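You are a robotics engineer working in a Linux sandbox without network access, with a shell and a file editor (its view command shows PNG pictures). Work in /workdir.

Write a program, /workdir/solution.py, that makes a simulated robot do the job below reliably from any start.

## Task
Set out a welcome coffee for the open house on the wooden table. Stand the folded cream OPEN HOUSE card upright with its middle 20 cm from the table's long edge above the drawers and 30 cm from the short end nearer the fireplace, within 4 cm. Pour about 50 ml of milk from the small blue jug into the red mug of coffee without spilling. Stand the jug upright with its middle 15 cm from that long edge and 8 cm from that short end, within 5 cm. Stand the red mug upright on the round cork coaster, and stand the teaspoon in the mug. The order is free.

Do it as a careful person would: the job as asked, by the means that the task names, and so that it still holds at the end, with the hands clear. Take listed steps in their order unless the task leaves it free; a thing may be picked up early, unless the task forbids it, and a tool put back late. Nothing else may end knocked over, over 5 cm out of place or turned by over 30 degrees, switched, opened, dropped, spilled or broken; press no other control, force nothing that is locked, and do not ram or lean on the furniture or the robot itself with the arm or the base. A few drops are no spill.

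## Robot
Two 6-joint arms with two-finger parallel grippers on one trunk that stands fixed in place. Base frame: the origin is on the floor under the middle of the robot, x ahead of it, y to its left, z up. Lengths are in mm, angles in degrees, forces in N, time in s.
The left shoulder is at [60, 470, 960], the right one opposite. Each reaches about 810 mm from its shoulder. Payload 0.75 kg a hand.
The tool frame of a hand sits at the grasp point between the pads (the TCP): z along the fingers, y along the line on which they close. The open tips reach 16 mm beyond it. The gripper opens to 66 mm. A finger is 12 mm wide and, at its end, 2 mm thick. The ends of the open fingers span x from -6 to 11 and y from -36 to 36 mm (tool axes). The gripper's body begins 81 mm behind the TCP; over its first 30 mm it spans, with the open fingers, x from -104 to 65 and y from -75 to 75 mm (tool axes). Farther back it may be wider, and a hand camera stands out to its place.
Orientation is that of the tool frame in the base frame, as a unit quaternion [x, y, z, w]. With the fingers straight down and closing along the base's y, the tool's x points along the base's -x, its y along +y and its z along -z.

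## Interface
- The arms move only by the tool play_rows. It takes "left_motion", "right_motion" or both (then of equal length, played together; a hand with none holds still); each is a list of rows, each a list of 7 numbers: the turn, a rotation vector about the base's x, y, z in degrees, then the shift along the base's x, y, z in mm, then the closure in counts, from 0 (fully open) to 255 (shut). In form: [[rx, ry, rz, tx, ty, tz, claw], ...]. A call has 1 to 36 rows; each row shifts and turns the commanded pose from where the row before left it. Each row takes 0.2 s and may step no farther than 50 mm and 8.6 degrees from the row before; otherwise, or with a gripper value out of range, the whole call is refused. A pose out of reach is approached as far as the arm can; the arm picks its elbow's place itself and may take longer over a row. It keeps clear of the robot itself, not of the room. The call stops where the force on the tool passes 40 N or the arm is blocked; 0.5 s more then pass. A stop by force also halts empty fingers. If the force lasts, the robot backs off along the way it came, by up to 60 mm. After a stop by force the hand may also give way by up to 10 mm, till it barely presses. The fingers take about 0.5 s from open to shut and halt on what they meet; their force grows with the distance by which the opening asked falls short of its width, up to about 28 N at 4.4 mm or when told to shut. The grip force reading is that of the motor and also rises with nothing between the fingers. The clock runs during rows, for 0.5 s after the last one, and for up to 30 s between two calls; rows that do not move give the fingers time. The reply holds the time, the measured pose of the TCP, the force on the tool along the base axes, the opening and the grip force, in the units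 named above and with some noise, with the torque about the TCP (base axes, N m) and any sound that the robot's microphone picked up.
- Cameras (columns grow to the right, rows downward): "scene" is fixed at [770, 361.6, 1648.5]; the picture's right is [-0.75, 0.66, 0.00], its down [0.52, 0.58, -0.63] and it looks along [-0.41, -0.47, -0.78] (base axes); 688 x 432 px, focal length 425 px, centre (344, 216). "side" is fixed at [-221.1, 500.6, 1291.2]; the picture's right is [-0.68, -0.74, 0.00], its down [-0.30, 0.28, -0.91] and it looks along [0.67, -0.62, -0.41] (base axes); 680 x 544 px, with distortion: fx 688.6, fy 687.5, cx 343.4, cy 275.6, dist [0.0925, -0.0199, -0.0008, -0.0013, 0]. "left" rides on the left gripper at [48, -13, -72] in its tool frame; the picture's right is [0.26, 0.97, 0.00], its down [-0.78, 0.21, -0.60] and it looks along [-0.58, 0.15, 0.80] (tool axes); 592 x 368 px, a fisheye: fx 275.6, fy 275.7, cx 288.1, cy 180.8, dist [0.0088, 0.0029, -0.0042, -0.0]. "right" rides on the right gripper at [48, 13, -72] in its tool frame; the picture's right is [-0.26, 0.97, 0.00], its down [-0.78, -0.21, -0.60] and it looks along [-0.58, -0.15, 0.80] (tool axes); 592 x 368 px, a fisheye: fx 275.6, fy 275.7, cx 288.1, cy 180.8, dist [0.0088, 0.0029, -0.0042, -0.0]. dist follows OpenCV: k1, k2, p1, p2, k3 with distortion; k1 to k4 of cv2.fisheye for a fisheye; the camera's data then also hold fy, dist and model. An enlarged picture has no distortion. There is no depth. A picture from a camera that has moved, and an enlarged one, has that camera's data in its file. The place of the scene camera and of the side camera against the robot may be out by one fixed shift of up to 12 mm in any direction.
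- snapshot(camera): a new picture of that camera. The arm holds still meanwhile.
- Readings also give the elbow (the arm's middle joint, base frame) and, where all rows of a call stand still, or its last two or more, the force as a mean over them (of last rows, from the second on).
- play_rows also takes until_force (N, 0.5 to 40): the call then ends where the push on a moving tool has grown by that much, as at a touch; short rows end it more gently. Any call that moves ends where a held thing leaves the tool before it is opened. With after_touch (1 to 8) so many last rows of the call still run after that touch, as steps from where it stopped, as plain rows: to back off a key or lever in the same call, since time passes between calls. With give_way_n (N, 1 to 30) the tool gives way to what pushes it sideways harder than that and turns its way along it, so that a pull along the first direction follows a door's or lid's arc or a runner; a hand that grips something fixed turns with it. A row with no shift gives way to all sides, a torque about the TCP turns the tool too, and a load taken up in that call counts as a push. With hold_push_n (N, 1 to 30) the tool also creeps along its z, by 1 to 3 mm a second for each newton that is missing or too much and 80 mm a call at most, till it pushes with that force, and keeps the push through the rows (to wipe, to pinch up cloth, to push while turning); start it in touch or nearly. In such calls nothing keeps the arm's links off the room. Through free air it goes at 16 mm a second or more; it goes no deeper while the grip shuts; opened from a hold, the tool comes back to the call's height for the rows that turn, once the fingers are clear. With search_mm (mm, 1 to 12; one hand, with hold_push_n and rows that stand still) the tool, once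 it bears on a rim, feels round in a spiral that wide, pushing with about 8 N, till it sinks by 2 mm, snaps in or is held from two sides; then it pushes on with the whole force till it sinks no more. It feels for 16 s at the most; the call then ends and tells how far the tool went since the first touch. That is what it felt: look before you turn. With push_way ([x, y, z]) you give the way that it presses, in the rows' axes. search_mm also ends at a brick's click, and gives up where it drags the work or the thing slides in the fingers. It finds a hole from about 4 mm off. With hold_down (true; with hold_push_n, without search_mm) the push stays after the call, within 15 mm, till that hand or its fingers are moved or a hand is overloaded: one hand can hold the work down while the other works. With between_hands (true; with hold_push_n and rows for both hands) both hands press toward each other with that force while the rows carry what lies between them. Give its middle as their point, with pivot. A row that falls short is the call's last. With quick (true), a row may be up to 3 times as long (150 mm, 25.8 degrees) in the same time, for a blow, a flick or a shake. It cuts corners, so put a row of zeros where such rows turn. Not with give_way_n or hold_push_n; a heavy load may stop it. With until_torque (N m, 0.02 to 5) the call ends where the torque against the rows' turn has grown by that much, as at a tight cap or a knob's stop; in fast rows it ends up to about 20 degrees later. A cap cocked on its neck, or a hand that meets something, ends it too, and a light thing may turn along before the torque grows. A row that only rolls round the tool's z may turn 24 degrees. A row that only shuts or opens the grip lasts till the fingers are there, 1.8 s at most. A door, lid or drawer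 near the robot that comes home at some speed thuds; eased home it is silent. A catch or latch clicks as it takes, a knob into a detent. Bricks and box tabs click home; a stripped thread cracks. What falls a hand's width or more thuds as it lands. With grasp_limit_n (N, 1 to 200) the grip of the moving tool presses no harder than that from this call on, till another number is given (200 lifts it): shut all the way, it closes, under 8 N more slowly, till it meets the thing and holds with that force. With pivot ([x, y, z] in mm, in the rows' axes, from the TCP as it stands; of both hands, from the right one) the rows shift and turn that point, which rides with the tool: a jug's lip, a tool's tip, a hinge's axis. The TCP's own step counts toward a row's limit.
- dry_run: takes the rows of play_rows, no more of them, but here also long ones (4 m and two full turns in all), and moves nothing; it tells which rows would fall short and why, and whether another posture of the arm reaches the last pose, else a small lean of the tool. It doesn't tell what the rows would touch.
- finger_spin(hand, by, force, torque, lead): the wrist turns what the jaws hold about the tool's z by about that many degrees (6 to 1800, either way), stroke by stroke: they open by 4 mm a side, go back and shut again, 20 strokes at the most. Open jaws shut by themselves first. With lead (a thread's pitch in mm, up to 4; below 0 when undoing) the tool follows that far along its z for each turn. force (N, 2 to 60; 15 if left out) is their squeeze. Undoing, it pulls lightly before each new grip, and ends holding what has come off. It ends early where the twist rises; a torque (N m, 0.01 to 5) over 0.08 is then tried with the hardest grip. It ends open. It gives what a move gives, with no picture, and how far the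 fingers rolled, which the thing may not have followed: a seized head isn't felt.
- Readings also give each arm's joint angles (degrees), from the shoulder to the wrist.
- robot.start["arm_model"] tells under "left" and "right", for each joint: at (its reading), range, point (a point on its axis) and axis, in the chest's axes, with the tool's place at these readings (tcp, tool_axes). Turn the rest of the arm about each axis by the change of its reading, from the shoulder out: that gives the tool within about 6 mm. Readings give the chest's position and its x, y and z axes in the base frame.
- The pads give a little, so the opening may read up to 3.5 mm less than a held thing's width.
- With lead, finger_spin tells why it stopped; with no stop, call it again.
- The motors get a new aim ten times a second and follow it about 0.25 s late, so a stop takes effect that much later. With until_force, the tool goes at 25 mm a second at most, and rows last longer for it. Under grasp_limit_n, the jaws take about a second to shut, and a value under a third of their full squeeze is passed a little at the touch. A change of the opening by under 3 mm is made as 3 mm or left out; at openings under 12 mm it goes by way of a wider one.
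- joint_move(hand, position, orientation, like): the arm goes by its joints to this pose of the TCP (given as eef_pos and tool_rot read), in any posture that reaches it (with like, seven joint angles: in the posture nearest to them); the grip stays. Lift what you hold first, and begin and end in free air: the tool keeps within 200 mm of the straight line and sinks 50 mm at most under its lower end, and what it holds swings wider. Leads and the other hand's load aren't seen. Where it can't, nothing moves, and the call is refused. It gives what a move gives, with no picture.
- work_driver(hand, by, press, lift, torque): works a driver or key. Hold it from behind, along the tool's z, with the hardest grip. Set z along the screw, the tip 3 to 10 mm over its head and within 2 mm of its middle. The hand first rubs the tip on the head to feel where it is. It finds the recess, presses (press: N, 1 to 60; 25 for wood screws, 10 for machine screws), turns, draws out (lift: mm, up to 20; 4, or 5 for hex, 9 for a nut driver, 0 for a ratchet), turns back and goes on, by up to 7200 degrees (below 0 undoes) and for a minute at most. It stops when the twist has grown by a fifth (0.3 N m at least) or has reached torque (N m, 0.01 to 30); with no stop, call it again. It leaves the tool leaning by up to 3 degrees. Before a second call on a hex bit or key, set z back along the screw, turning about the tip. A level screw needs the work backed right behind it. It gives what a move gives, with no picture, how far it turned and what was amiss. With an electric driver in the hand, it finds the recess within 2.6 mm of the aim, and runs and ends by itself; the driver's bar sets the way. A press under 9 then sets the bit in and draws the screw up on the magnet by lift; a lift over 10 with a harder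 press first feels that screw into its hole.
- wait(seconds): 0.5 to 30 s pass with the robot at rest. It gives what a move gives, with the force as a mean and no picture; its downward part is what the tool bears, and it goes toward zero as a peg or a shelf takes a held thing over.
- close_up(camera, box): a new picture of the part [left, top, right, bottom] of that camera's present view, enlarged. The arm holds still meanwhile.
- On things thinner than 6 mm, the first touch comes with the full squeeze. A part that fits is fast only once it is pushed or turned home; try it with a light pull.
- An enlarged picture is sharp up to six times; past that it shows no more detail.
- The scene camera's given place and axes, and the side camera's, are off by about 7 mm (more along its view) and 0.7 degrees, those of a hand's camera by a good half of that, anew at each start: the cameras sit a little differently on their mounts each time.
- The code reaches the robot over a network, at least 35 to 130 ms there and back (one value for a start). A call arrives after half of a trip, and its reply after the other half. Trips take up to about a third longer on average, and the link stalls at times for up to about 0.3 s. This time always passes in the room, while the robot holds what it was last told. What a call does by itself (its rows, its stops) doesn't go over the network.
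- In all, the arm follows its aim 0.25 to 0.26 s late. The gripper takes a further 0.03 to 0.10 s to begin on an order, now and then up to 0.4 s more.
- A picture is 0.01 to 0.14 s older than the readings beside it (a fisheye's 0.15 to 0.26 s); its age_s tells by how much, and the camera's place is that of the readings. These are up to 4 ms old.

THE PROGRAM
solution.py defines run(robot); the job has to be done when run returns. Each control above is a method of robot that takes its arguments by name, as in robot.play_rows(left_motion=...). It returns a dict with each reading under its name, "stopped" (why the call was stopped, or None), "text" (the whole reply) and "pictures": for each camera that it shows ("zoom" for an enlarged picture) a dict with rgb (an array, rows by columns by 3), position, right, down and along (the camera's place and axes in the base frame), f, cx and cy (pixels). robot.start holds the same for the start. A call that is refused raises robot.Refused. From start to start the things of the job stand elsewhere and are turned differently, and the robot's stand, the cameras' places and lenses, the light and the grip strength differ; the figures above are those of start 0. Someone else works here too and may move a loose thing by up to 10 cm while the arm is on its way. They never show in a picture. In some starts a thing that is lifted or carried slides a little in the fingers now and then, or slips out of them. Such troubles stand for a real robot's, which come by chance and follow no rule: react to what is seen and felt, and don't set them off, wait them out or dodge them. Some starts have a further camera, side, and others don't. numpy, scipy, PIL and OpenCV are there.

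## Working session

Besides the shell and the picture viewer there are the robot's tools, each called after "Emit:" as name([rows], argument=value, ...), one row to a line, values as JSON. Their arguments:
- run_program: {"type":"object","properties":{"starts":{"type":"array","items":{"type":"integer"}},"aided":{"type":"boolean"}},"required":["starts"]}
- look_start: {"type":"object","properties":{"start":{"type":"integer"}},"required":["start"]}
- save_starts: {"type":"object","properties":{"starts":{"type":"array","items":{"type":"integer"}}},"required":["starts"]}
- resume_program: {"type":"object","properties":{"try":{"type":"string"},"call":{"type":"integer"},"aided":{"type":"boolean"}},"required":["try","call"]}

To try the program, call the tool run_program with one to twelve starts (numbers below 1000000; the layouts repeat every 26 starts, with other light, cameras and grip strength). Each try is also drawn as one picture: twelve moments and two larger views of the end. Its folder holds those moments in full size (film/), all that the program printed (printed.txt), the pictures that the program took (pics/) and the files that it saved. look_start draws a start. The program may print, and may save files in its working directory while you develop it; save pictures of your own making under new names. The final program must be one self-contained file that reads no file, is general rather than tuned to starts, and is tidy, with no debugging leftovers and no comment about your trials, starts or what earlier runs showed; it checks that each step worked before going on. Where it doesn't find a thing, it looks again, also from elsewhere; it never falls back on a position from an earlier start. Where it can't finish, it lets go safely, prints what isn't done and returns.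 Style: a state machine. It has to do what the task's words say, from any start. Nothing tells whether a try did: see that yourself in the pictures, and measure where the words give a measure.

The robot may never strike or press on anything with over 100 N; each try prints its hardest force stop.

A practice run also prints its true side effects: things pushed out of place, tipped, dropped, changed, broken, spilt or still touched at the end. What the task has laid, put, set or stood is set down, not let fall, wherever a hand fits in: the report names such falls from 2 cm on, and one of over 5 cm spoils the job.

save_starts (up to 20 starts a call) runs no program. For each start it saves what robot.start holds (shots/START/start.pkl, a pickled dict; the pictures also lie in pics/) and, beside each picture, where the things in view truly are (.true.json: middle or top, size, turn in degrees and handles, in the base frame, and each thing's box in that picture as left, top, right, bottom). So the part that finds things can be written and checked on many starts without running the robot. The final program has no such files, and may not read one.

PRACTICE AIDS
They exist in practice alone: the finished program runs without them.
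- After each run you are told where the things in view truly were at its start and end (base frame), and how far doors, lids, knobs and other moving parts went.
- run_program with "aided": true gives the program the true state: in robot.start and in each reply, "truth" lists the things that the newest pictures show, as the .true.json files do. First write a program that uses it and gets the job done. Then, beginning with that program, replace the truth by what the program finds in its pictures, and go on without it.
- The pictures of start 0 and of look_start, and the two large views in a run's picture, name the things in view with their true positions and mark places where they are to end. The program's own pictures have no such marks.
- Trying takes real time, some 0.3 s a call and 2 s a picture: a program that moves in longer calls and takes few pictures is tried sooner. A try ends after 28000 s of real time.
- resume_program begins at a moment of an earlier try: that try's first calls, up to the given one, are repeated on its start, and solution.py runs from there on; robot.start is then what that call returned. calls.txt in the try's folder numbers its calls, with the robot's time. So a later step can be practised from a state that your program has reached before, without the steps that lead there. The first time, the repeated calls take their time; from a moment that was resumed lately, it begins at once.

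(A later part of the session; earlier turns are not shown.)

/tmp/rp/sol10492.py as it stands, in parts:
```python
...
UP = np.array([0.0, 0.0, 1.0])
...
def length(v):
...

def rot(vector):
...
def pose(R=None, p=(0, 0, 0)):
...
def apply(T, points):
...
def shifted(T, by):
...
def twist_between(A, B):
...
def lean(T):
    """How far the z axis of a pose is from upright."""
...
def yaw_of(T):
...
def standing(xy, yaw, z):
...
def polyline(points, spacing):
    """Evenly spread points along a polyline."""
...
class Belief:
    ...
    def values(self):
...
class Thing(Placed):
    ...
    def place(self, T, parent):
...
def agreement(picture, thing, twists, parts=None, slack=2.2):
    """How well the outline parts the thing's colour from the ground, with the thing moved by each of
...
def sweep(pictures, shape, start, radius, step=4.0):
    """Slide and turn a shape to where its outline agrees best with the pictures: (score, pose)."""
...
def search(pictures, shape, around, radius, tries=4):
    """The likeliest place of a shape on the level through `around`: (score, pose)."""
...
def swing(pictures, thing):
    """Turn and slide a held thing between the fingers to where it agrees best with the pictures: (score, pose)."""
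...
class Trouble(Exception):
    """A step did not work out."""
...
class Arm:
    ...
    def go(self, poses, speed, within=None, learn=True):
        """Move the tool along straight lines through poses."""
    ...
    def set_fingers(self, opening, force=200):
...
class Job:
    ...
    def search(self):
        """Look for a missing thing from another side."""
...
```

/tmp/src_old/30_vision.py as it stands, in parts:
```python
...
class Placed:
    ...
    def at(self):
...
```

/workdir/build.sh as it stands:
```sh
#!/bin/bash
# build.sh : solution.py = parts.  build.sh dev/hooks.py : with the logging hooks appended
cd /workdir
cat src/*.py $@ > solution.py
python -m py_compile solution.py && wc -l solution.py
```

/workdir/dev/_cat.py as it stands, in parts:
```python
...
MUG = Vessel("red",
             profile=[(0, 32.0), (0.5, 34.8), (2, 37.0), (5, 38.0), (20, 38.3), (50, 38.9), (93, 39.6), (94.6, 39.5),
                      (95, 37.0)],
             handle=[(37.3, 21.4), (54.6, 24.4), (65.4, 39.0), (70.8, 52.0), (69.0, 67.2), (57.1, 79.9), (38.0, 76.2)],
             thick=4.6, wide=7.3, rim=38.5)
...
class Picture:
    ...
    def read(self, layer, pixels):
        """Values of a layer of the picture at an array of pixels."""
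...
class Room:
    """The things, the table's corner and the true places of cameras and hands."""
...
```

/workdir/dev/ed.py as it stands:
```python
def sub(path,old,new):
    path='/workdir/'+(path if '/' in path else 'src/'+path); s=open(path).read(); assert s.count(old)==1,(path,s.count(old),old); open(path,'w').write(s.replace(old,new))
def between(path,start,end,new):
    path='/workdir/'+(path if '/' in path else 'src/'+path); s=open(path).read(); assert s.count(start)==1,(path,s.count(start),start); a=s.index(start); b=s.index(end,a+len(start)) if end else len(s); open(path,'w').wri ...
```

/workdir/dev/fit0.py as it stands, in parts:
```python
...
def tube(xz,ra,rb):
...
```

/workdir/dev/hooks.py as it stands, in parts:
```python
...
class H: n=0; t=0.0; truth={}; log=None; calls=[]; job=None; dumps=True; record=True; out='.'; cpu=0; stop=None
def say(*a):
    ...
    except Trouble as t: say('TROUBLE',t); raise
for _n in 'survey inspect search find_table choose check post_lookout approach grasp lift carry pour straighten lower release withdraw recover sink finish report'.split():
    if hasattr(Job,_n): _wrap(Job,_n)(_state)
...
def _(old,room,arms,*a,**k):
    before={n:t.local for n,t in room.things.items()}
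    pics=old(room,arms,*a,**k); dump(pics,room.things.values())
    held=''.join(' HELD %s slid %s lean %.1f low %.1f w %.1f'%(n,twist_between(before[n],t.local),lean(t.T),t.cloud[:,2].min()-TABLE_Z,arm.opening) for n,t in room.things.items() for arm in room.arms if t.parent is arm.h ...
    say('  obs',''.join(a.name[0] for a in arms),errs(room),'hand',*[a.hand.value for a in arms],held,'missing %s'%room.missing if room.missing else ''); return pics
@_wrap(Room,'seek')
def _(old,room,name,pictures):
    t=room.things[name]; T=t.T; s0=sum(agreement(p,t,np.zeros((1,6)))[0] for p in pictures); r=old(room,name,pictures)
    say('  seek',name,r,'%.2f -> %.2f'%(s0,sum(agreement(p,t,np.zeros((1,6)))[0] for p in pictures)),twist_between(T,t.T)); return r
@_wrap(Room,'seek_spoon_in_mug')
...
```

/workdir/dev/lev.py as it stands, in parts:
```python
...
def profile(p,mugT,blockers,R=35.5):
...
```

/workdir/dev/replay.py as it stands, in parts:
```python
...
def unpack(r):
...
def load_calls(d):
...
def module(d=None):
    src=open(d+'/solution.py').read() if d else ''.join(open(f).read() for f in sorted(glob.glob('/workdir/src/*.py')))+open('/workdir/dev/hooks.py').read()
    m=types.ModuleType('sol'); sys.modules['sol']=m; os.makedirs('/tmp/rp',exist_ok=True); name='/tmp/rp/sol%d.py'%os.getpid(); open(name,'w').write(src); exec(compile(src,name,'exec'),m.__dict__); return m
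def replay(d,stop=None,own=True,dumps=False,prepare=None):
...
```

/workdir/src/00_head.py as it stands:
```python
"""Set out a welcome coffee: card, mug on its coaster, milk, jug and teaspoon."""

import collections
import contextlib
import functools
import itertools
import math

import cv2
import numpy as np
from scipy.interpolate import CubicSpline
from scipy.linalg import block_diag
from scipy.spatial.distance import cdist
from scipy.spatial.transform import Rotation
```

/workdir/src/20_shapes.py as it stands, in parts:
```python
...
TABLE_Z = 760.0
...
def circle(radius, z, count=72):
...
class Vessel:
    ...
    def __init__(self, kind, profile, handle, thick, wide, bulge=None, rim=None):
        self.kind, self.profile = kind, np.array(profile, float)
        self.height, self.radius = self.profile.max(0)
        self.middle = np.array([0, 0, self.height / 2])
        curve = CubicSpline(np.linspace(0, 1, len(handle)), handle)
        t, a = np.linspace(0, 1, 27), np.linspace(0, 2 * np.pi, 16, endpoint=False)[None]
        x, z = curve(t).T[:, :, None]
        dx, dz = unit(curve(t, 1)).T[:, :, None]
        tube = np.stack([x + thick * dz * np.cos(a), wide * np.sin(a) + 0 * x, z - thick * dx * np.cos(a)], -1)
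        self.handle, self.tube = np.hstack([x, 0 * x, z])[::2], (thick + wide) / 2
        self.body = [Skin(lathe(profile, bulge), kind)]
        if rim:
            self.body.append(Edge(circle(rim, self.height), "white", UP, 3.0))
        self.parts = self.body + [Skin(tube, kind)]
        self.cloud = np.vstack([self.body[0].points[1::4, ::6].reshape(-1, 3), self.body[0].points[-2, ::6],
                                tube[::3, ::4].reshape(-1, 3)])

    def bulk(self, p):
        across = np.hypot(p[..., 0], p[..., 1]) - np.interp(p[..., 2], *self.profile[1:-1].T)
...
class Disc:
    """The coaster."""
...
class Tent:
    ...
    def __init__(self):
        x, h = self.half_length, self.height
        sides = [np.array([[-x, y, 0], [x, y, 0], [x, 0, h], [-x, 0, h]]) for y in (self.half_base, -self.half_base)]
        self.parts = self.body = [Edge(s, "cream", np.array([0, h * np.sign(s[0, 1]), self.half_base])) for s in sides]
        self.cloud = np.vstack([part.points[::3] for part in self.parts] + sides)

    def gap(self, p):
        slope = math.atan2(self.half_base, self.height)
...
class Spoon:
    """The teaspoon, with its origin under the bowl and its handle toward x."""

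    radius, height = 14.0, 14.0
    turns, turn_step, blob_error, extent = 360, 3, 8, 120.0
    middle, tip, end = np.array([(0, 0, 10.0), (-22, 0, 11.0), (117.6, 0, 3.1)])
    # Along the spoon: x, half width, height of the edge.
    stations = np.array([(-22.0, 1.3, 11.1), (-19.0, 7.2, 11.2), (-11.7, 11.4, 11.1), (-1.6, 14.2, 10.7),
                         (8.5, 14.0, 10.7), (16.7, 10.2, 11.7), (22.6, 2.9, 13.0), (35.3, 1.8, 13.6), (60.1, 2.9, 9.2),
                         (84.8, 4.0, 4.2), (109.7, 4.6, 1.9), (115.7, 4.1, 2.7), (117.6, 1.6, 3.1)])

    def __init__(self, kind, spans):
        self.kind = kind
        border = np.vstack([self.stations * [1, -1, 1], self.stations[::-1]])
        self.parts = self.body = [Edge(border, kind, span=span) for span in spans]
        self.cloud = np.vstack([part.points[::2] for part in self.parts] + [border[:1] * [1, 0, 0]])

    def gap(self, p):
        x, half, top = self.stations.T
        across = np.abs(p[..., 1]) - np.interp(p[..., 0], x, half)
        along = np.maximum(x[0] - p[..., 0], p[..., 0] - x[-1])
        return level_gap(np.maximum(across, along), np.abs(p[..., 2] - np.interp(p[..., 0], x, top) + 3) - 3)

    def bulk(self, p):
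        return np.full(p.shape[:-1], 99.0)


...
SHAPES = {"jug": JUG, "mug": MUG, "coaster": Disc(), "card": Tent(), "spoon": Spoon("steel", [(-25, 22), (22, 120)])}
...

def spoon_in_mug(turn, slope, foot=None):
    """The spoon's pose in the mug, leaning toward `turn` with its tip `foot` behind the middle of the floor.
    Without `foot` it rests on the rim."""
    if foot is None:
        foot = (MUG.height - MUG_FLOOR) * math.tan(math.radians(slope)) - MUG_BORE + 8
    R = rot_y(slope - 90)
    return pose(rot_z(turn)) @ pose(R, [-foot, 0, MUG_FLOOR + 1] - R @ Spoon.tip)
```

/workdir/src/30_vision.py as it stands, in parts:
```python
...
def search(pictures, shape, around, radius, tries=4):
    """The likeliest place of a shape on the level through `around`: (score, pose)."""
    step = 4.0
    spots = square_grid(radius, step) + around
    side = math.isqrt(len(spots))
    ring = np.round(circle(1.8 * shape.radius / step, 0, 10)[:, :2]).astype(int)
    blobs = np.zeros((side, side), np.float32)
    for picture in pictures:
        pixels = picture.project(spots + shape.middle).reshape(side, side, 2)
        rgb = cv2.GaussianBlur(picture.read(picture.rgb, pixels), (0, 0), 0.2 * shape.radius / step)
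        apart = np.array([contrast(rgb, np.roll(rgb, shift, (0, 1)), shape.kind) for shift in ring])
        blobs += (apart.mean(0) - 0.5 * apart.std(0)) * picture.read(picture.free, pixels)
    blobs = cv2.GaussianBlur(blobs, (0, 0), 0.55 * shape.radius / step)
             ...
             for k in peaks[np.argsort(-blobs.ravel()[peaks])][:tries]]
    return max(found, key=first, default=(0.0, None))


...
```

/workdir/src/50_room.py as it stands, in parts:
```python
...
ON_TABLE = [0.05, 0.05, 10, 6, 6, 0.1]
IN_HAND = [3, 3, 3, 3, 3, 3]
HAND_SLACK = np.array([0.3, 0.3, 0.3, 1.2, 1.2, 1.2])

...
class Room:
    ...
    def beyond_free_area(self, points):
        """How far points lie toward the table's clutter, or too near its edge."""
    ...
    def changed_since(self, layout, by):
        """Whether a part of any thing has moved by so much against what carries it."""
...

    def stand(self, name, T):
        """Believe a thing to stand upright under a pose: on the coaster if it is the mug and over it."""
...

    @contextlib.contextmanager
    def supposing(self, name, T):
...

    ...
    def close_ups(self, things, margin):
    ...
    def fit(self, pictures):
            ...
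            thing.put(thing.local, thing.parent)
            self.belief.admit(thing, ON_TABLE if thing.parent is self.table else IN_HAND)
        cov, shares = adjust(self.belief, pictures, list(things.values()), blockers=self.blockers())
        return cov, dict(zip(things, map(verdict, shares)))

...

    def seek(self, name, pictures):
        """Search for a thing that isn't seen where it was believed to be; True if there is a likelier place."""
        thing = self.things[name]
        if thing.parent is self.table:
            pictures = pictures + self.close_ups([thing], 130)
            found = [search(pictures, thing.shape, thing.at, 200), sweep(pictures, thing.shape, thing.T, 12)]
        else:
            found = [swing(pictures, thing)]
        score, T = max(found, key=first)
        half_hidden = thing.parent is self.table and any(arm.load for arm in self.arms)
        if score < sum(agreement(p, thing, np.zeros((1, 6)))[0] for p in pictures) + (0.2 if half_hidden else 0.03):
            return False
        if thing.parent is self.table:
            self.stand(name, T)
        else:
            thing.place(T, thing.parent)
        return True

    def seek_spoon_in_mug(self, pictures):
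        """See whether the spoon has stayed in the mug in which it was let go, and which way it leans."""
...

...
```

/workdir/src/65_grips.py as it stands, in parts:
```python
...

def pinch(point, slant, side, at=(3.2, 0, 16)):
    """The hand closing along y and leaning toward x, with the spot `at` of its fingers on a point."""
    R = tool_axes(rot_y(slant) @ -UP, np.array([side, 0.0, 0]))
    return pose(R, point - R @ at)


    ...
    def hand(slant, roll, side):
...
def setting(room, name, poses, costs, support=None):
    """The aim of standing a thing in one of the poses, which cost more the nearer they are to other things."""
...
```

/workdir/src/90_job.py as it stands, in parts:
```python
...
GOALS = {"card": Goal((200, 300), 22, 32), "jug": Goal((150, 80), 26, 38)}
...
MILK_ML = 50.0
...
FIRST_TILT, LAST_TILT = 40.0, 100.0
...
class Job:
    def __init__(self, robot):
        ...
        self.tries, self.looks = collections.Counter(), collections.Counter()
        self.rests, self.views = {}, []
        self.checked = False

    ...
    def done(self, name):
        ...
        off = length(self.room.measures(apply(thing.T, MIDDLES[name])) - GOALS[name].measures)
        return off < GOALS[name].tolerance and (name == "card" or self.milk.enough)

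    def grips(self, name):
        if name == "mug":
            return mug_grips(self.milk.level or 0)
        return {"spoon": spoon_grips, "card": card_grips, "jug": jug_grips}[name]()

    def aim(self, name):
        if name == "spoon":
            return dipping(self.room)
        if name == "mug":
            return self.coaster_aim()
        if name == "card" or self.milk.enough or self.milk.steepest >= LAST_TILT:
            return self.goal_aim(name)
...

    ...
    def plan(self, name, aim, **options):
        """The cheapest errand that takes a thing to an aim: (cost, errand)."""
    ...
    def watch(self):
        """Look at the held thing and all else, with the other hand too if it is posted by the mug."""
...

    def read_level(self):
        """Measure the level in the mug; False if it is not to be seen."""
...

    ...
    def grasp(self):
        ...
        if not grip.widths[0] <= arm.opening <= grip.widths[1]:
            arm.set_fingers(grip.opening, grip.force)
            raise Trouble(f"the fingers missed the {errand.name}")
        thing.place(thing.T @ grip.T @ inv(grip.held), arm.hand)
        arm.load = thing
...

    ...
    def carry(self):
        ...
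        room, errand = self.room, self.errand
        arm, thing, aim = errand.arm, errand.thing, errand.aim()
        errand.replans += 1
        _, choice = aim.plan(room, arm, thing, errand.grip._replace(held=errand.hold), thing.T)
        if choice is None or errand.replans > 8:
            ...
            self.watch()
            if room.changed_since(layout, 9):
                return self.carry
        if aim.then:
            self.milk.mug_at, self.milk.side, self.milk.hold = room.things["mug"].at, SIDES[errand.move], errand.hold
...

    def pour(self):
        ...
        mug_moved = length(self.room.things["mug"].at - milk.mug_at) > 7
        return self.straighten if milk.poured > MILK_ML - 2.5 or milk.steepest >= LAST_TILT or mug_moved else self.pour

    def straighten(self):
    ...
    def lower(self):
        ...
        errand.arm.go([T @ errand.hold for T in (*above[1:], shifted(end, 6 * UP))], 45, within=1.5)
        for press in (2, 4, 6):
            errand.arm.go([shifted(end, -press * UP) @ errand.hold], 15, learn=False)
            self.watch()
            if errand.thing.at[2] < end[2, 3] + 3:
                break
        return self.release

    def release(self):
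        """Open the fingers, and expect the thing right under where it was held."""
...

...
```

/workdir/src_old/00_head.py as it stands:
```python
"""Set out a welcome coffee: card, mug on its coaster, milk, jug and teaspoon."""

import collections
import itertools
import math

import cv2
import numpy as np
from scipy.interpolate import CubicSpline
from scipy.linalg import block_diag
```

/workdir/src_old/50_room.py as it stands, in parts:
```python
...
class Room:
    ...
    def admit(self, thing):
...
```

```bash
cd /workdir; awk '{n=substr($0,2)+0; if(n>=154&&n<=198)print}' runs/024_start269/log.txt | grep -v fit | cut -c1-170; python - <<'E'
import cv2,numpy as np
ims=[cv2.imread('runs/024_start269/v%03d.jpg'%n) for n in (137,161,169)]
w=max(i.shape[1] for i in ims)
cv2.imwrite('m1.png',np.vstack([np.pad(i[:440],((0,0),(0,w-i.shape[1]),(0,0))) for i in ims]))
E
```

```text
[154   218]   obs l  hand [ 0.1 -0.1 -0.1 -0.2 -0.5 -0.3]  
[157   223]   go 3 calls, off [ 0.1 -0.2 -0.   0.  -1.  -0.3] lead [-0.5 -2.8  0.2 -0.5]
[161   224]   obs l  hand [ 0.1 -0.  -0.1 -0.   0.   0.1]  
[161   224] == grasp spoon cpu 61
[162   226]   go 1 calls, off [-0.1 -0.8  0.4  2.8 -1.1  6.7] lead [-0.5 -2.8  0.2 -0.5]
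[163   228]   fingers (0, 200) -> 0.0
[164   229]   fingers (23, 200) -> 23.0
[164   229] TROUBLE the fingers missed the spoon
[164   229] == recover spoon cpu 61
[164   229] == withdraw spoon cpu 61
[165   232]   go 1 calls, off [-0.2 -0.3  0.2  0.  -0.4 -0.2] lead [-0.5 -2.6  0.2 -0.8]
[169   233]   obs l  hand [ 0.1 -0.  -0.  -0.4 -1.1  0.5]  
[169   233] == inspect spoon cpu 62
[172   237]   obs   hand  
[172   237] == choose  cpu 62
[172   237]   errand spoon left aim hand lean 20 at [101.9   0.   15.6] leeway 23 move 4 0 s
[172   237] == approach spoon cpu 63
[173   239]   fingers (23,) -> 23.0
[178   243]   obs l  hand [ 0.  -0.   0.1 -0.3 -0.3  0.3]  
[180   247]   go 2 calls, off [-0.1 -0.1 -0.   0.   0.  -0.5] lead [-0.5 -2.6  0.  -0.8]
[184   248]   obs l  hand [ 0.1 -0.1  0.1 -0.7 -0.5 -0.2]  
[186   252]   go 2 calls, off [-0.  -0.2 -0.   0.4 -0.5  0.6] lead [-0.3 -2.6  0.1 -0.8]
[190   253]   obs l  hand [ 0.  -0.  -0.  -0.5  0.1 -0. ]  
[190   253] == grasp spoon cpu 64
[191   256]   go 1 calls, off [ 0.  -0.2 -0.1  1.3 -0.8  4.2] lead [-0.3 -2.6  0.1 -0.8]
[192   257]   fingers (0, 200) -> 7.8
[192   257] == lift spoon cpu 64
[194   260]   go 2 calls, off [ 0.  -0.1  0.1  1.1 -0.5  0.1] lead [-0.3 -2.7  0.1 -0.5]
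[198   261]   obs l  hand [ 0.2 -0.  -0.1 -0.1  0.2 -0. ]  HELD spoon slid [ 3.9  1.   3.7 -0.8  0.8 -0.8] lean 5.1 low 20.9 w 7.8 
[198   261] == carry spoon cpu 65
```

View /workdir/m1.png

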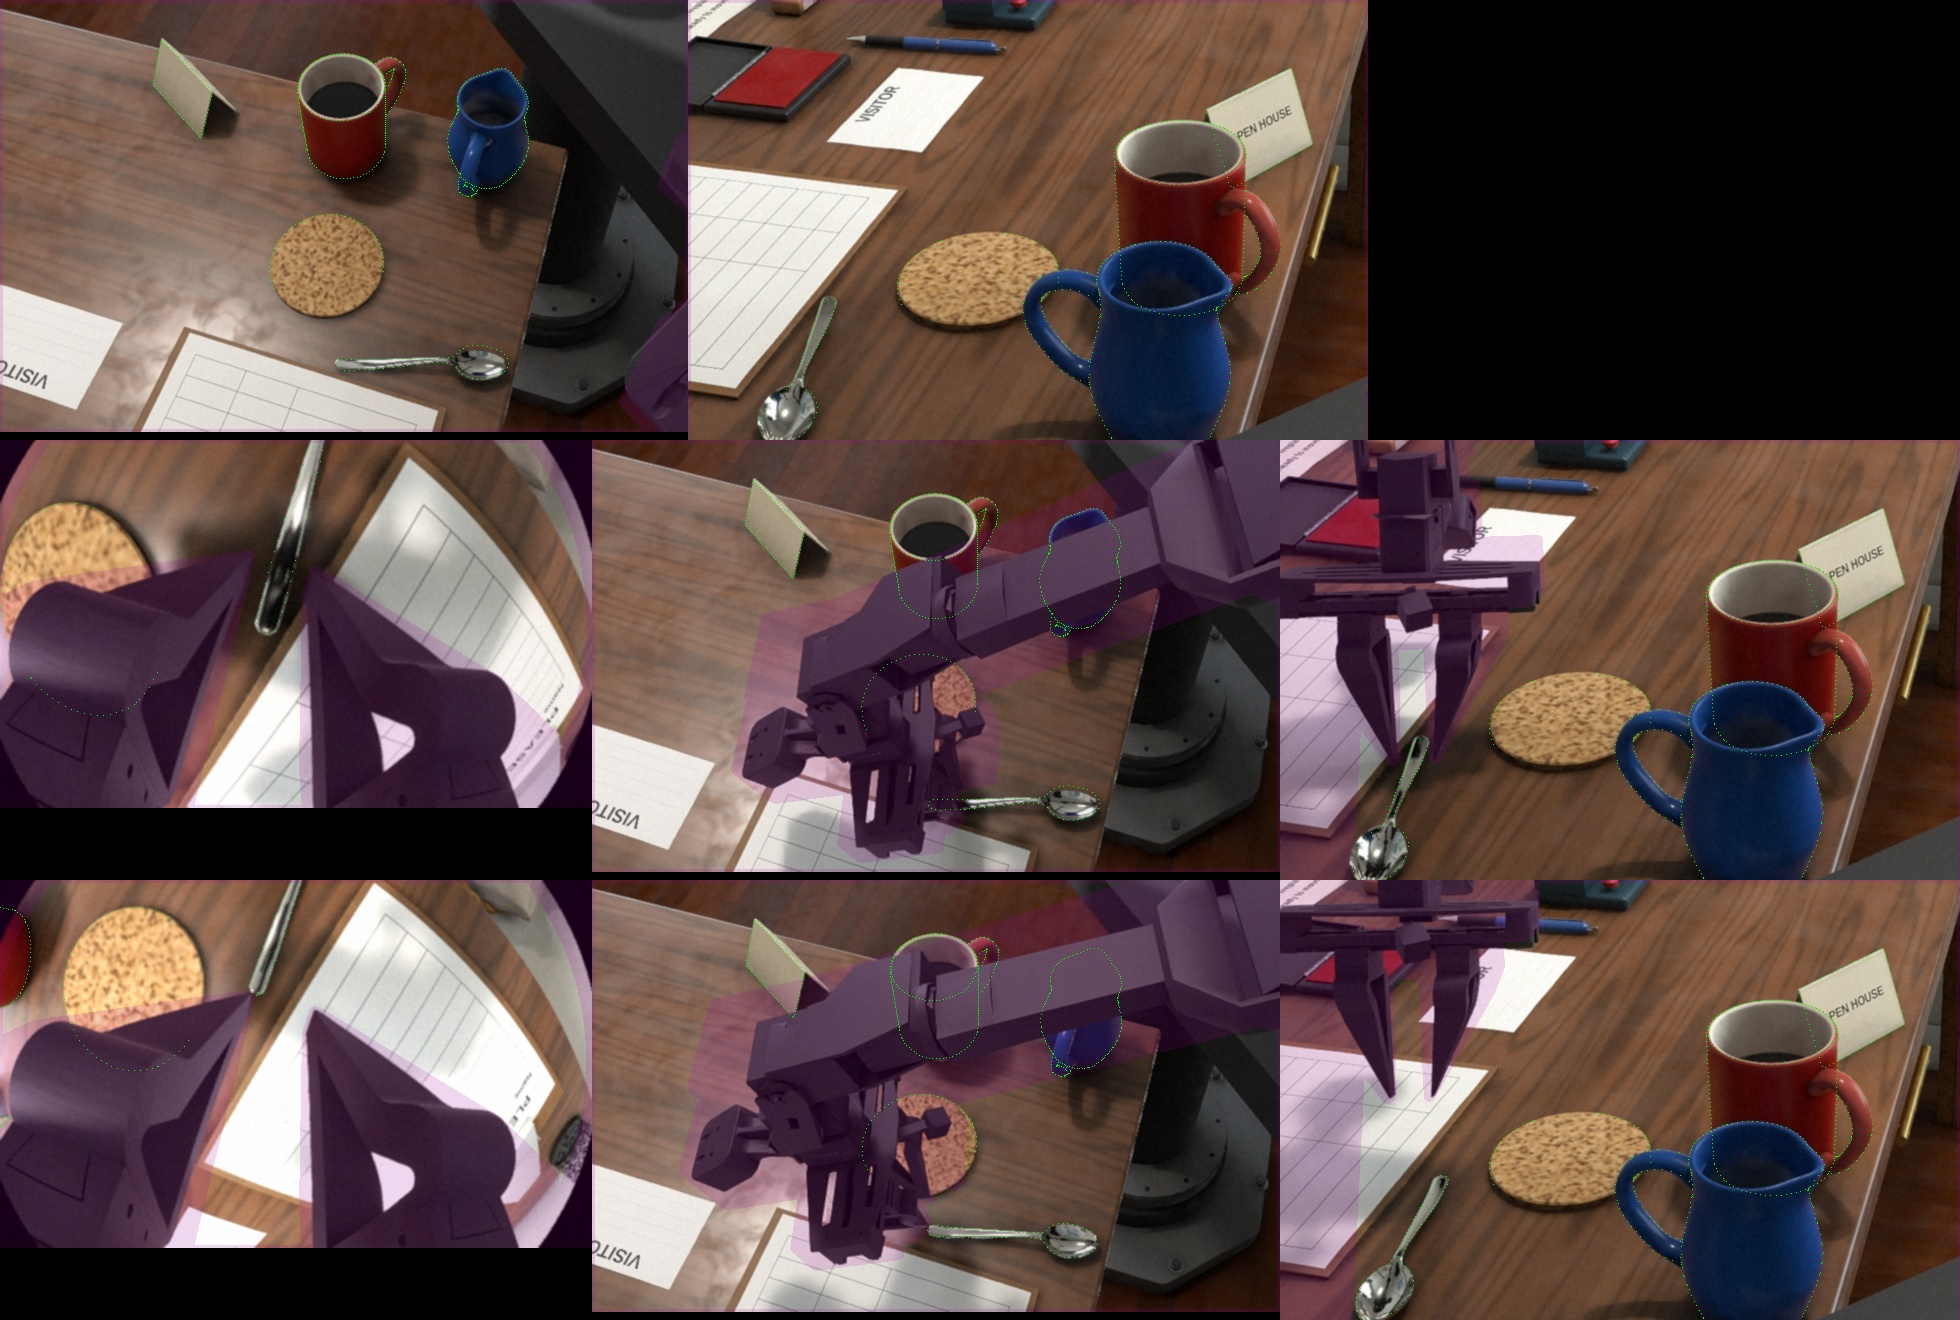

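```bash
cd /workdir/dev; python - <<'E'
from replay import *
c=load_calls('/workdir/runs/024_start269')
out=[]
for k,box in ((136,(320,320,530,410)),(137,(30,280,180,440)),(171,(320,320,530,410)),(172,(30,280,180,440)),(87,(320,320,530,410)),(88,(30,280,180,440))):
    r=unpack(c[k][2]); im=list(r['pictures'].values())[0]['rgb'][:,:,::-1]
    im=im[box[1]:box[3],box[0]:box[2]]; s=420/im.shape[0] if im.shape[0]>100 else 420/160*1.6
    im=cv2.resize(im,None,fx=s,fy=s,interpolation=cv2.INTER_CUBIC); out.append(np.pad(im,((0,420-im.shape[0]),(0,0),(0,0))))
cv2.imwrite('../m1.png',np.vstack([np.hstack(out[i:i+2]) for i in (0,2,4)]))
E
```

```text
(no output)
```

View /workdir/m1.png

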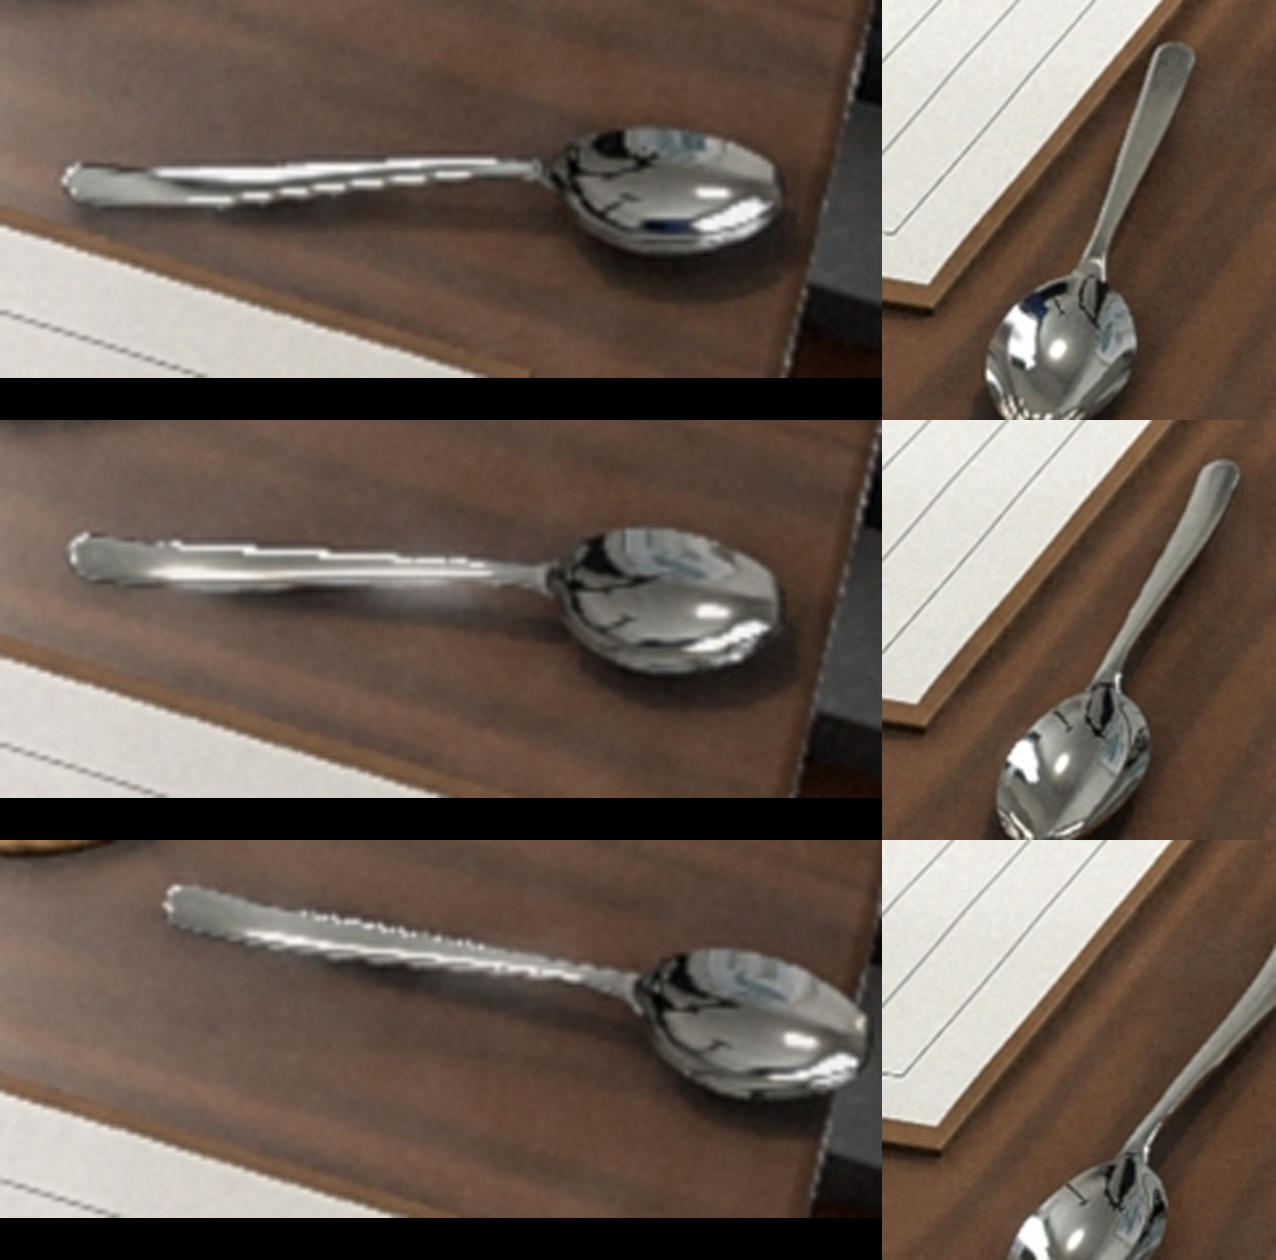

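```bash
cd /workdir; cp -r src /tmp/src_024; python - <<'E'
import sys; sys.path.insert(0,'dev')
from ed import sub, between
sub('src/00_head.py','''from scipy.linalg import block_diag
''','''from scipy.linalg import block_diag
from scipy.optimize import linprog
''')
# shapes: feet
sub('src/20_shapes.py','''                                tube[::3, ::4].reshape(-1, 3)])
''','''                                tube[::3, ::4].reshape(-1, 3)])
        self.feet = np.vstack([circle(radius, 0, 36) for radius in np.arange(self.profile[1, 1], 0, -4)])
''')
sub('src/20_shapes.py','''        self.cloud = np.vstack([part.points[::3] for part in self.parts] + sides)
''','''        self.cloud = np.vstack([part.points[::3] for part in self.parts] + sides)
        self.feet = np.vstack([polyline(side[:2], 4) for side in sides])
''')
sub('src/20_shapes.py','''                         (84.8, 4.0, 4.2), (109.7, 4.6, 1.9), (115.7, 4.1, 2.7), (117.6, 1.6, 3.1)])
''','''                         (84.8, 4.0, 4.2), (109.7, 4.6, 1.9), (115.7, 4.1, 2.7), (117.6, 1.6, 3.1)])
    feet = polyline([(-12, 0, 4), (0, 0, 0), (15, 0, 6), (35, 0, 12), (85, 0, 3), (110, 0, 0)], 2)
''')
sub('src/20_shapes.py','''def spoon_in_mug(turn, slope, foot=None):''','''def resting(shape, T, centre, radius):
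    """The lowest pose of a shape under a pose, with a coaster of this radius lying about a centre."""
    level = standing(T[:2, 3], yaw_of(T), TABLE_Z)
    ground = Disc.height * (np.linalg.norm((apply(level, shape.feet) - centre)[:, :2], axis=1) < radius)
    if not ground.any():
        return level
    plane = np.insert(shape.feet[:, :2], 2, 1, axis=1)
    slope_x, slope_y, height = linprog(plane.mean(0), -plane, shape.feet[:, 2] - ground, bounds=(None, None)).x
    return level @ pose(rot(np.degrees([slope_y, -slope_x, 0])), height * UP)


def spoon_in_mug(turn, slope, foot=None):''')
sub('src/50_room.py','''IN_HAND = [3, 3, 3, 3, 3, 3]
''','''LEANING = [1.5, 1.5, 10, 6, 6, 1]
IN_HAND = [3, 3, 3, 3, 3, 3]
''')
between('src/50_room.py','''    def stand(self, name, T):''','''    @contextlib.contextmanager''','''    def rests(self, name, T):
        """The poses in which a thing may rest under a pose, from low to high; at the coaster's rim there are several."""
        if name == "coaster" or "coaster" not in self.things:
            return [standing(T[:2, 3], yaw_of(T), TABLE_Z)]
        poses = [resting(SHAPES[name], T, self.things["coaster"].at, Disc.radius + more) for more in (-8, 0, 8)]
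        return poses[:1] + [b for a, b in zip(poses, poses[1:]) if not np.allclose(a, b, atol=0.01)]

    def stand(self, name, T):
        """Believe a thing to rest under a pose."""
        rest = self.rests(name, T)[0]
        thing = self.things.setdefault(name, Thing(SHAPES[name], rest))
        thing.shape = SHAPES[name]
        thing.place(rest, self.table)

''')
sub('src/50_room.py','''            self.belief.admit(thing, ON_TABLE if thing.parent is self.table else IN_HAND)
''','''            at_rest = LEANING if lean(thing.T) > 1 else ON_TABLE
            self.belief.admit(thing, at_rest if thing.parent is self.table else IN_HAND)
''')
between('src/50_room.py','''    def seek(self, name, pictures):''','''    def seek_spoon_in_mug''','''    def seek(self, name, pictures):
        """Search for a thing that isn't seen where it was believed to be; True if there is a likelier place."""
        thing = self.things[name]
        if thing.parent is self.table:
            pictures = pictures + self.close_ups([thing], 130)
            level = standing(thing.at, thing.yaw, TABLE_Z)
            _, T = max(search(pictures, thing.shape, level[:3, 3], 200), sweep(pictures, thing.shape, level, 12), key=first)
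            score, T = max((sweep(pictures, thing.shape, rest, 12) for rest in self.rests(name, T)), key=first)
        else:
            score, T = swing(pictures, thing)
        half_hidden = thing.parent is self.table and any(arm.load for arm in self.arms)
        if score < sum(agreement(p, thing, np.zeros((1, 6)))[0] for p in pictures) + (0.2 if half_hidden else 0.03):
            return False
        thing.place(T, thing.parent)
        return True

''')
E
grep -n "def between" -A8 dev/ed.py; sed -n '/def rests/,/def dip/p' src/50_room.py
```

```text
3:def between(path,start,end,new):
4-    path='/workdir/'+(path if '/' in path else 'src/'+path); s=open(path).read(); assert s.count(start)==1,(path,s.count(start),start); a=s.index(start); b=s.index(end,a+len(start)) if end else len(s); open(path,'w').write(s[:a]+new+s[b:])
    def rests(self, name, T):
        """The poses in which a thing may rest under a pose, from low to high; at the coaster's rim there are several."""
        if name == "coaster" or "coaster" not in self.things:
            return [standing(T[:2, 3], yaw_of(T), TABLE_Z)]
        poses = [resting(SHAPES[name], T, self.things["coaster"].at, Disc.radius + more) for more in (-8, 0, 8)]
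        return poses[:1] + [b for a, b in zip(poses, poses[1:]) if not np.allclose(a, b, atol=0.01)]

    def stand(self, name, T):
        """Believe a thing to rest under a pose."""
        rest = self.rests(name, T)[0]
        thing = self.things.setdefault(name, Thing(SHAPES[name], rest))
        thing.shape = SHAPES[name]
        thing.place(rest, self.table)

    @contextlib.contextmanager
    def supposing(self, name, T):
        """Take a standing thing to be elsewhere for a while."""
        thing = self.things[name]
        real = thing.local
        thing.place(T, self.table)
        yield
        thing.put(real, self.table)

    def dip(self, turn, slope=31):
```

```bash
cd /workdir; python - <<'E'
import sys; sys.path.insert(0,'dev')
from ed import sub, between
sub('src/30_vision.py','''    return max(found, key=first, default=(0.0, None))''','''    return max(found, key=first, default=(-np.inf, None))''')
sub('src/50_room.py','''            _, T = max(search(pictures, thing.shape, level[:3, 3], 200), sweep(pictures, thing.shape, level, 12), key=first)
            score, T = max((sweep(pictures, thing.shape, rest, 12) for rest in self.rests(name, T)), key=first)
''','''            found = [search(pictures, thing.shape, level[:3, 3], 200), sweep(pictures, thing.shape, level, 12)]
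            rests = self.rests(name, max(found, key=first)[1])
            score, T = max((sweep(pictures, thing.shape, rest, 12) for rest in rests), key=first)
''')
sub('src/50_room.py','''        """The poses in which a thing may rest under a pose, from low to high; at the coaster's rim there are several."""
''','''        """How a thing may rest under a pose, from low to high: at the coaster's rim it is in doubt."""
''')
sub('src/65_grips.py','''

def pinch(point, slant, side, at=(3.2, 0, 16)):''','''FINGER_TIPS = np.array([3.2, 0, 16])


def tips_apart(A, B):
    """How far the finger tips are apart in two poses of the hand."""
    return length(apply(A, FINGER_TIPS) - apply(B, FINGER_TIPS))


def pinch(point, slant, side, at=FINGER_TIPS):''')
sub('src/90_job.py','''        self.rests, self.views = {}, []
''','''        self.rests, self.views, self.misses = {}, [], collections.defaultdict(list)
''')
sub('src/90_job.py','''        return off < GOALS[name].tolerance and (name == "card" or self.milk.enough)
''','''        return off < GOALS[name].tolerance and lean(thing.T) < 2 and (name == "card" or self.milk.enough)
''')
between('src/90_job.py','''    def grips(self, name):''','''    def aim(self, name):''','''    def grips(self, name):
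        """The grips on a thing; they cost more for each miss with a like one."""
        kinds = {"spoon": spoon_grips, "card": card_grips, "jug": jug_grips,
                 "mug": functools.partial(mug_grips, self.milk.level or 0)}

        def misses(grip):
            return sum(miss.opening == grip.opening and tips_apart(miss.T, grip.T) < 12 for miss in self.misses[name])

        return [grip._replace(cost=grip.cost + 0.7 * misses(grip)) for grip in kinds[name]()]

''')
sub('src/90_job.py','''            arm.set_fingers(grip.opening, grip.force)
            raise Trouble(f"the fingers missed the {errand.name}")
''','''            self.misses[errand.name].append(grip)
            arm.set_fingers(grip.opening, grip.force)
            raise Trouble(f"the fingers missed the {errand.name}")
''')
sub('src/90_job.py','''    def read_level(self):''','''    def has_slid(self):
        """Whether the held thing has slid so far in the fingers that it is worth taking hold of it anew."""
        errand = self.errand
        return errand.name != "spoon" and self.tries[errand.name] < 5 and tips_apart(errand.hold, errand.grip.held) > 9

    def has_room_below(self):
        room, errand = self.room, self.errand
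        rest = room.rests(errand.name, errand.thing.T)[-1]
        aim = setting(room, errand.name, [rest], [0], support=room.things.get("coaster"))
        cost, _ = aim.plan(room, errand.arm, errand.thing, errand.grip._replace(held=errand.hold), errand.thing.T)
        return cost < np.inf and room.beyond_free_area(rest[:3, 3]) < 20

    def touch_down(self, end):
        """Press the held thing gently toward a pose until it is seen to be there."""
        errand = self.errand
        for press in (2, 4, 6):
            errand.arm.go([shifted(end, -press * UP) @ errand.hold], 15, learn=False)
            self.watch()
            if errand.thing.at[2] < end[2, 3] + 3:
                break

    def read_level(self):''')
sub('src/90_job.py','''        arm, thing, aim = errand.arm, errand.thing, errand.aim()
        errand.replans += 1
''','''        if self.has_slid() and self.has_room_below():
            return self.put_down
        arm, thing, aim = errand.arm, errand.thing, errand.aim()
        errand.replans += 1
''')
sub('src/90_job.py','''            if room.changed_since(layout, 9):
                return self.carry
''','''            if room.changed_since(layout, 9) or self.has_slid() and self.has_room_below():
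                return self.carry
''')
sub('src/90_job.py','''        return self.straighten if milk.poured > MILK_ML - 2.5 or milk.steepest >= LAST_TILT or mug_moved else self.pour
''','''        finished = milk.poured > MILK_ML - 2.5 or milk.steepest >= LAST_TILT
        return self.straighten if finished or mug_moved or self.has_slid() else self.pour
''')
between('src/90_job.py','''        for press in (2, 4, 6):
            errand.arm.go([shifted(end, -press * UP) @ errand.hold], 15, learn=False)
            self.watch()
            if errand.thing.at[2] < end[2, 3] + 3:
                break
        return self.release
''','''    def release(self):''','''        self.touch_down(end)
        return self.release

    def put_down(self):
        """Set a thing that hangs badly in the fingers down where it is."""
        print(f"the {self.errand.name} has slid in the fingers")
        self.touch_down(self.room.rests(self.errand.name, self.errand.thing.T)[-1])
        return self.release

''')
E
sed -i "s/lower release withdraw recover sink/lower put_down release withdraw recover sink/" dev/hooks.py
python - <<'E'
import sys; sys.path.insert(0,'/workdir/dev')
from ed import sub
sub('dev/hooks.py',"""    say('  obs',''.join""","""    e=H.job.errand
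    if held and e: held+=' tips %.1f'%tips_apart(e.hold,e.grip.held)
    say('  obs',''.join""")
sub('dev/hooks.py',"""twist_between(T,t.T)); return r""","""twist_between(T,t.T),'lean %.1f z %.1f'%(lean(t.T),t.at[2]-TABLE_Z)); return r""")
E
grep -n "self.rests" src/90_job.py; ./build.sh dev/hooks.py
```

```text
60:        self.rests, self.views, self.misses = {}, [], collections.defaultdict(list)
200:            if arm not in self.rests:
201:                self.rests[arm] = rest_posture(self.room, arm)
202:            if np.abs(arm.q - self.rests[arm]).max() > 8:
203:                travel(self.room, arm, self.rests[arm])
257:        self.rests.clear()
302:        if np.abs(arm.other.q - self.rests[arm.other]).max() > 8:
2527 solution.py
```

```bash
cd /workdir; sed -i 's/self\.rests/self.rest_postures/g' src/90_job.py; sed -i 's/room\.rests(/room.resting_poses(/' src/90_job.py; sed -i 's/def rests(/def resting_poses(/; s/self\.rests(/self.resting_poses(/' src/50_room.py; grep -n "rests\b" src/*.py dev/*.py | grep -v '"""'; ./build.sh dev/hooks.py; awk 'length>120{print FILENAME": "FNR": "$0}' src/*.py; cd dev; OMP_NUM_THREADS=1 timeout 560 python - <<'E'
from replay import *
def prep(m): 
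    m.Job.has_slid=lambda s: False
    m.Job.grips.__globals__  
    old=m.Job.grips
    def g(s,n): s.misses.clear(); return old(s,n)
    m.Job.grips=g
m=replay('/workdir/runs/024_start269',own=False,prepare=prep,dumps=True)
E
grep -E "tips|seek" /tmp/rp/log.txt | sed 's/ hand \(\[[^]]*\] *\)*/ /' | cut -c1-170; tail -12 /tmp/rp/log.txt | cut -c1-200
```

```text
src/50_room.py:240:            rests = self.resting_poses(name, max(found, key=first)[1])
src/50_room.py:241:            score, T = max((sweep(pictures, thing.shape, rest, 12) for rest in rests), key=first)
dev/_cat.py:1846:        self.rests, self.views = {}, []
dev/_cat.py:1977:            if arm not in self.rests:
dev/_cat.py:1978:                self.rests[arm] = rest_posture(self.room, arm)
dev/_cat.py:1979:            if np.abs(arm.q - self.rests[arm]).max() > 8:
dev/_cat.py:1980:                travel(self.room, arm, self.rests[arm])
dev/_cat.py:2013:        self.rests.clear()
dev/_cat.py:2058:        if np.abs(arm.other.q - self.rests[arm.other]).max() > 8:
2527 solution.py
things are not where they were
diverged at 102: play_rows None, recorded snapshot left
[  8    10]   seek mug True 0.65 -> 0.72 [ -0.  -0. 120.   0.   0.  -0.] lean 0.0 z -0.0
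[ 78   137]   seek spoon True 0.62 -> 1.94 [ -0.   0.   7. -20.   4.   0.] lean 0.0 z 0.0
[ 85   147]   fit car+:0.8/0.8,0.0/0.0 coa+:2.0/2.1 jug+:1.2/1.4,1.5/2.0 mug+:0.9/1.3,1.0/1.2,1.0/1.0 spo+:1.3/1.4,2.4/2.4
[ 85   147]   obs l  hand [ 0.1 -0.2 -0.1 -0.4  0.3 -1.3]  
[ 85   147] == inspect spoon cpu 50
[ 88   152]   fit car+:0.8/0.8,0.7/1.0 coa+:1.8/2.0 jug+:1.8/2.0,1.5/2.0 mug+:1.0/1.8,1.9/2.0,1.7/2.0 spo+:1.7/2.0,2.0/2.0
[ 88   152]   obs   hand  
[ 88   152] == choose  cpu 50
[ 88   152]   errand spoon left aim hand lean 20 at [101.9   0.   15.6] leeway 26 move 4 0 s
[ 88   152] == approach spoon cpu 51
[ 89   153]   fingers (23,) -> 23.3
[ 94   158]   fit car+:0.8/0.8,0.2/0.3 coa+:1.3/1.4 jug+:1.2/1.4,1.5/2.0 mug+:0.6/0.9,0.8/1.0,1.0/1.0 spo+:1.2/1.5,2.7/2.7
[ 94   158]   obs l  hand [ 0.2 -0.  -0.3  0.9  1.  -1.1]  
[101   167] END poured 0.0 card[ 55.5 370.6] coaster[192.  177.9] jug[46.8 70.1] mug[ 67.1 204.3] spoon[233.7  15.7]
```

```bash
cd /workdir/dev; rm _cat.py; OMP_NUM_THREADS=1 timeout 560 python - <<'E'
from replay import *
import inspect,textwrap,re
new=''.join(open(f).read() for f in sorted(glob.glob('/workdir/src/*.py')))
import ast
tree=ast.parse(new)
def source(name,cls=None):
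    body=tree.body if cls is None else [n for n in tree.body if getattr(n,'name',0)==cls][0].body
    n=[n for n in body if getattr(n,'name',0)==name][0]; return ast.unparse(n)
def prep(m):
    old=m.Job.release
    def release(job):
        if m.H.n>340:
            g=m.__dict__; exec('from scipy.optimize import linprog\nLEANING=[1.5,1.5,10,6,6,1]',g); exec(source('resting'),g)
            m.MUG.feet=np.vstack([m.circle(r,0,36) for r in np.arange(34.8,0,-4)])
            for f in ('resting_poses','stand','fit','seek'):
                l={}; exec(source(f,'Room'),g,l)
                if f=='fit':
                    def fit(room,p,_f=l[f]):
                        cov,v=_f(room,p); t=room.things['mug']; print(m.H.n,v,m.H.shares[t].sum(0).round(1).tolist(),t.at,'lean %.1f'%m.lean(t.T),t.yaw); return cov,v
                    m.Room.fit=fit
                else: setattr(m.Room,f,l[f])
            m.H.dumps=True
        return old(job)
    release.__name__='release'; m.Job.release=release
m=replay('/workdir/runs/024_start269',own=True,prepare=prep)
E
ls -t /tmp/rp/*.jpg | head -3
```

```text
things are not where they were
carry: the left arm was stopped: stopped in row 5 (left hand): the held thing left the tool; the commanded pose is now the measured one
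grasp: the fingers missed the spoon
carry: the left arm was stopped: stopped in row 29 (left hand): the held thing left the tool; the commanded pose is now the measured one
353 {'card': True, 'coaster': True, 'jug': True, 'mug': False} [[1.9, 2.8], [2.3, 2.9], [0.0, 1.9]] [429.7 139.2 763.8] lean 6.6 135.37869409277047
357 {'card': True, 'coaster': True, 'jug': True, 'mug': True} [[1.9, 2.8], [2.3, 2.9], [1.4, 2.0]] [429.8 139.  763.7] lean 6.5 162.69430986757706
360 {'card': True, 'coaster': True, 'jug': True, 'mug': True} [[1.3, 1.9], [1.7, 2.0], [0.9, 1.0]] [429.9 138.9 763.7] lean 6.5 162.74742998508907
diverged at 361: play_rows None, recorded close_up scene
/tmp/rp/v360.jpg
/tmp/rp/v357.jpg
/tmp/rp/v094.jpg
```

Emit:
resume_program(try="024_start269", call=461, aided=true)

```text
start 269: the program crashed; ended at 578 s after 0 calls; force stops 0; side effects: none; picture: runs/025_start269/film.png
truly, at the start (base frame, mm): open house sign middle [494.0, -35.0, 788.0], turned -76.0 degrees; milk jug middle [287.0, 182.0, 810.0], turned 41.0 degrees; mug middle [366.0, 86.0, 807.0], turned -164.0 degrees; coaster top [453.0, 198.0, 766.0], turned 45.0 degrees; teaspoon middle [431.0, 304.0, 767.0], turned 135.0 degrees; coaster middle [453.0, 198.0, 763.0], turned 45.0 degrees
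truly, at the end (base frame, mm): open house sign middle [550.0, 116.0, 788.0], turned -74.0 degrees; milk jug middle [287.0, 182.0, 810.0], turned 41.0 degrees; mug middle [413.0, 138.0, 810.0], turned 163.0 degrees; coaster top [457.0, 203.0, 766.0], turned 50.0 degrees; teaspoon middle [424.0, 122.0, 827.0], turned 26.0 degrees; coffee mug top [433.0, 137.0, 770.0], turned 163.0 degrees
truly, parts that move: clipboard clip turns from -6 (shut) to 28 (open) degrees: -4.5 at the start, -5.2 to -4.2 on the way, -5.2 at the end; left table drawer slides from 0 (shut) to 330 (open) mm: 0 at the start, 0 to 0 on the way, 0 at the end; ink pad lid turns from 0 (shut) to 178 (open) degrees: 178 at the start, 178 to 178 on the way, 178 at the end; red zero key slides from 0 (shut) to 6 (open) mm: -0 at the start, -0 to -0 on the way, -0 at the end; tens wheel turns from -10 (shut) to 334 (open) degrees: -0 at the start, -0 to -0 on the way, -0 at the end; count key slides from 0 (shut) to 6 (open) mm: -0 at the start, -0 to -0 on the way, -0 at the end; ones wheel turns from -10 (shut) to 334 (open) degrees: -0 at the start, -0 to -0 on the way, -0 at the end; left number wheel turns from 0 (shut) to 360 (open) degrees: 0 at the start, 0 to 0 on the way, 0 at the end
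Traceback (most recent call last):
  File "solution.py", line 2520, in _
    try: old(_Spy(robot))
         ~~~^^^^^^^^^^^^^
  File "solution.py", line 2384, in run
    Job(robot).run()
    ~~~^^^^^^^
  File "solution.py", line 2449, in new
    def new(*a,**k): return f(old,*a,**k)
                            ~^^^^^^^^^^^^
  File "solution.py", line 2510, in _
    H.job=job; old(job,robot)
               ~~~^^^^^^^^^^^
  File "solution.py", line 1889, in __init__
    self.link = Link(robot)
                ~~~~^^^^^^^
  File "solution.py", line 1148, in __init__
    self.arms = [Arm(self, name) for name in ("left", "right")]
                 ~~~^^^^^^^^^^^^
  File "solution.py", line 1012, in __init__
    self.camera = Placed(inv(self.hand.T) @ camera_pose(start["pictures"][name]), self.hand)
                                                        ~~~~~~~~~~~~~~~~~^^^^^^
KeyError: 'left'

During handling of the above exception, another exception occurred:

Traceback (most recent call last):
  File "solution.py", line 2449, in new
    def new(*a,**k): return f(old,*a,**k)
                            ~^^^^^^^^^^^^
  File "solution.py", line 2526, in _
    if job and job.room.corner is not None:
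               ^^^^^^^^
AttributeError: 'Job' object has no attribute 'room'
```

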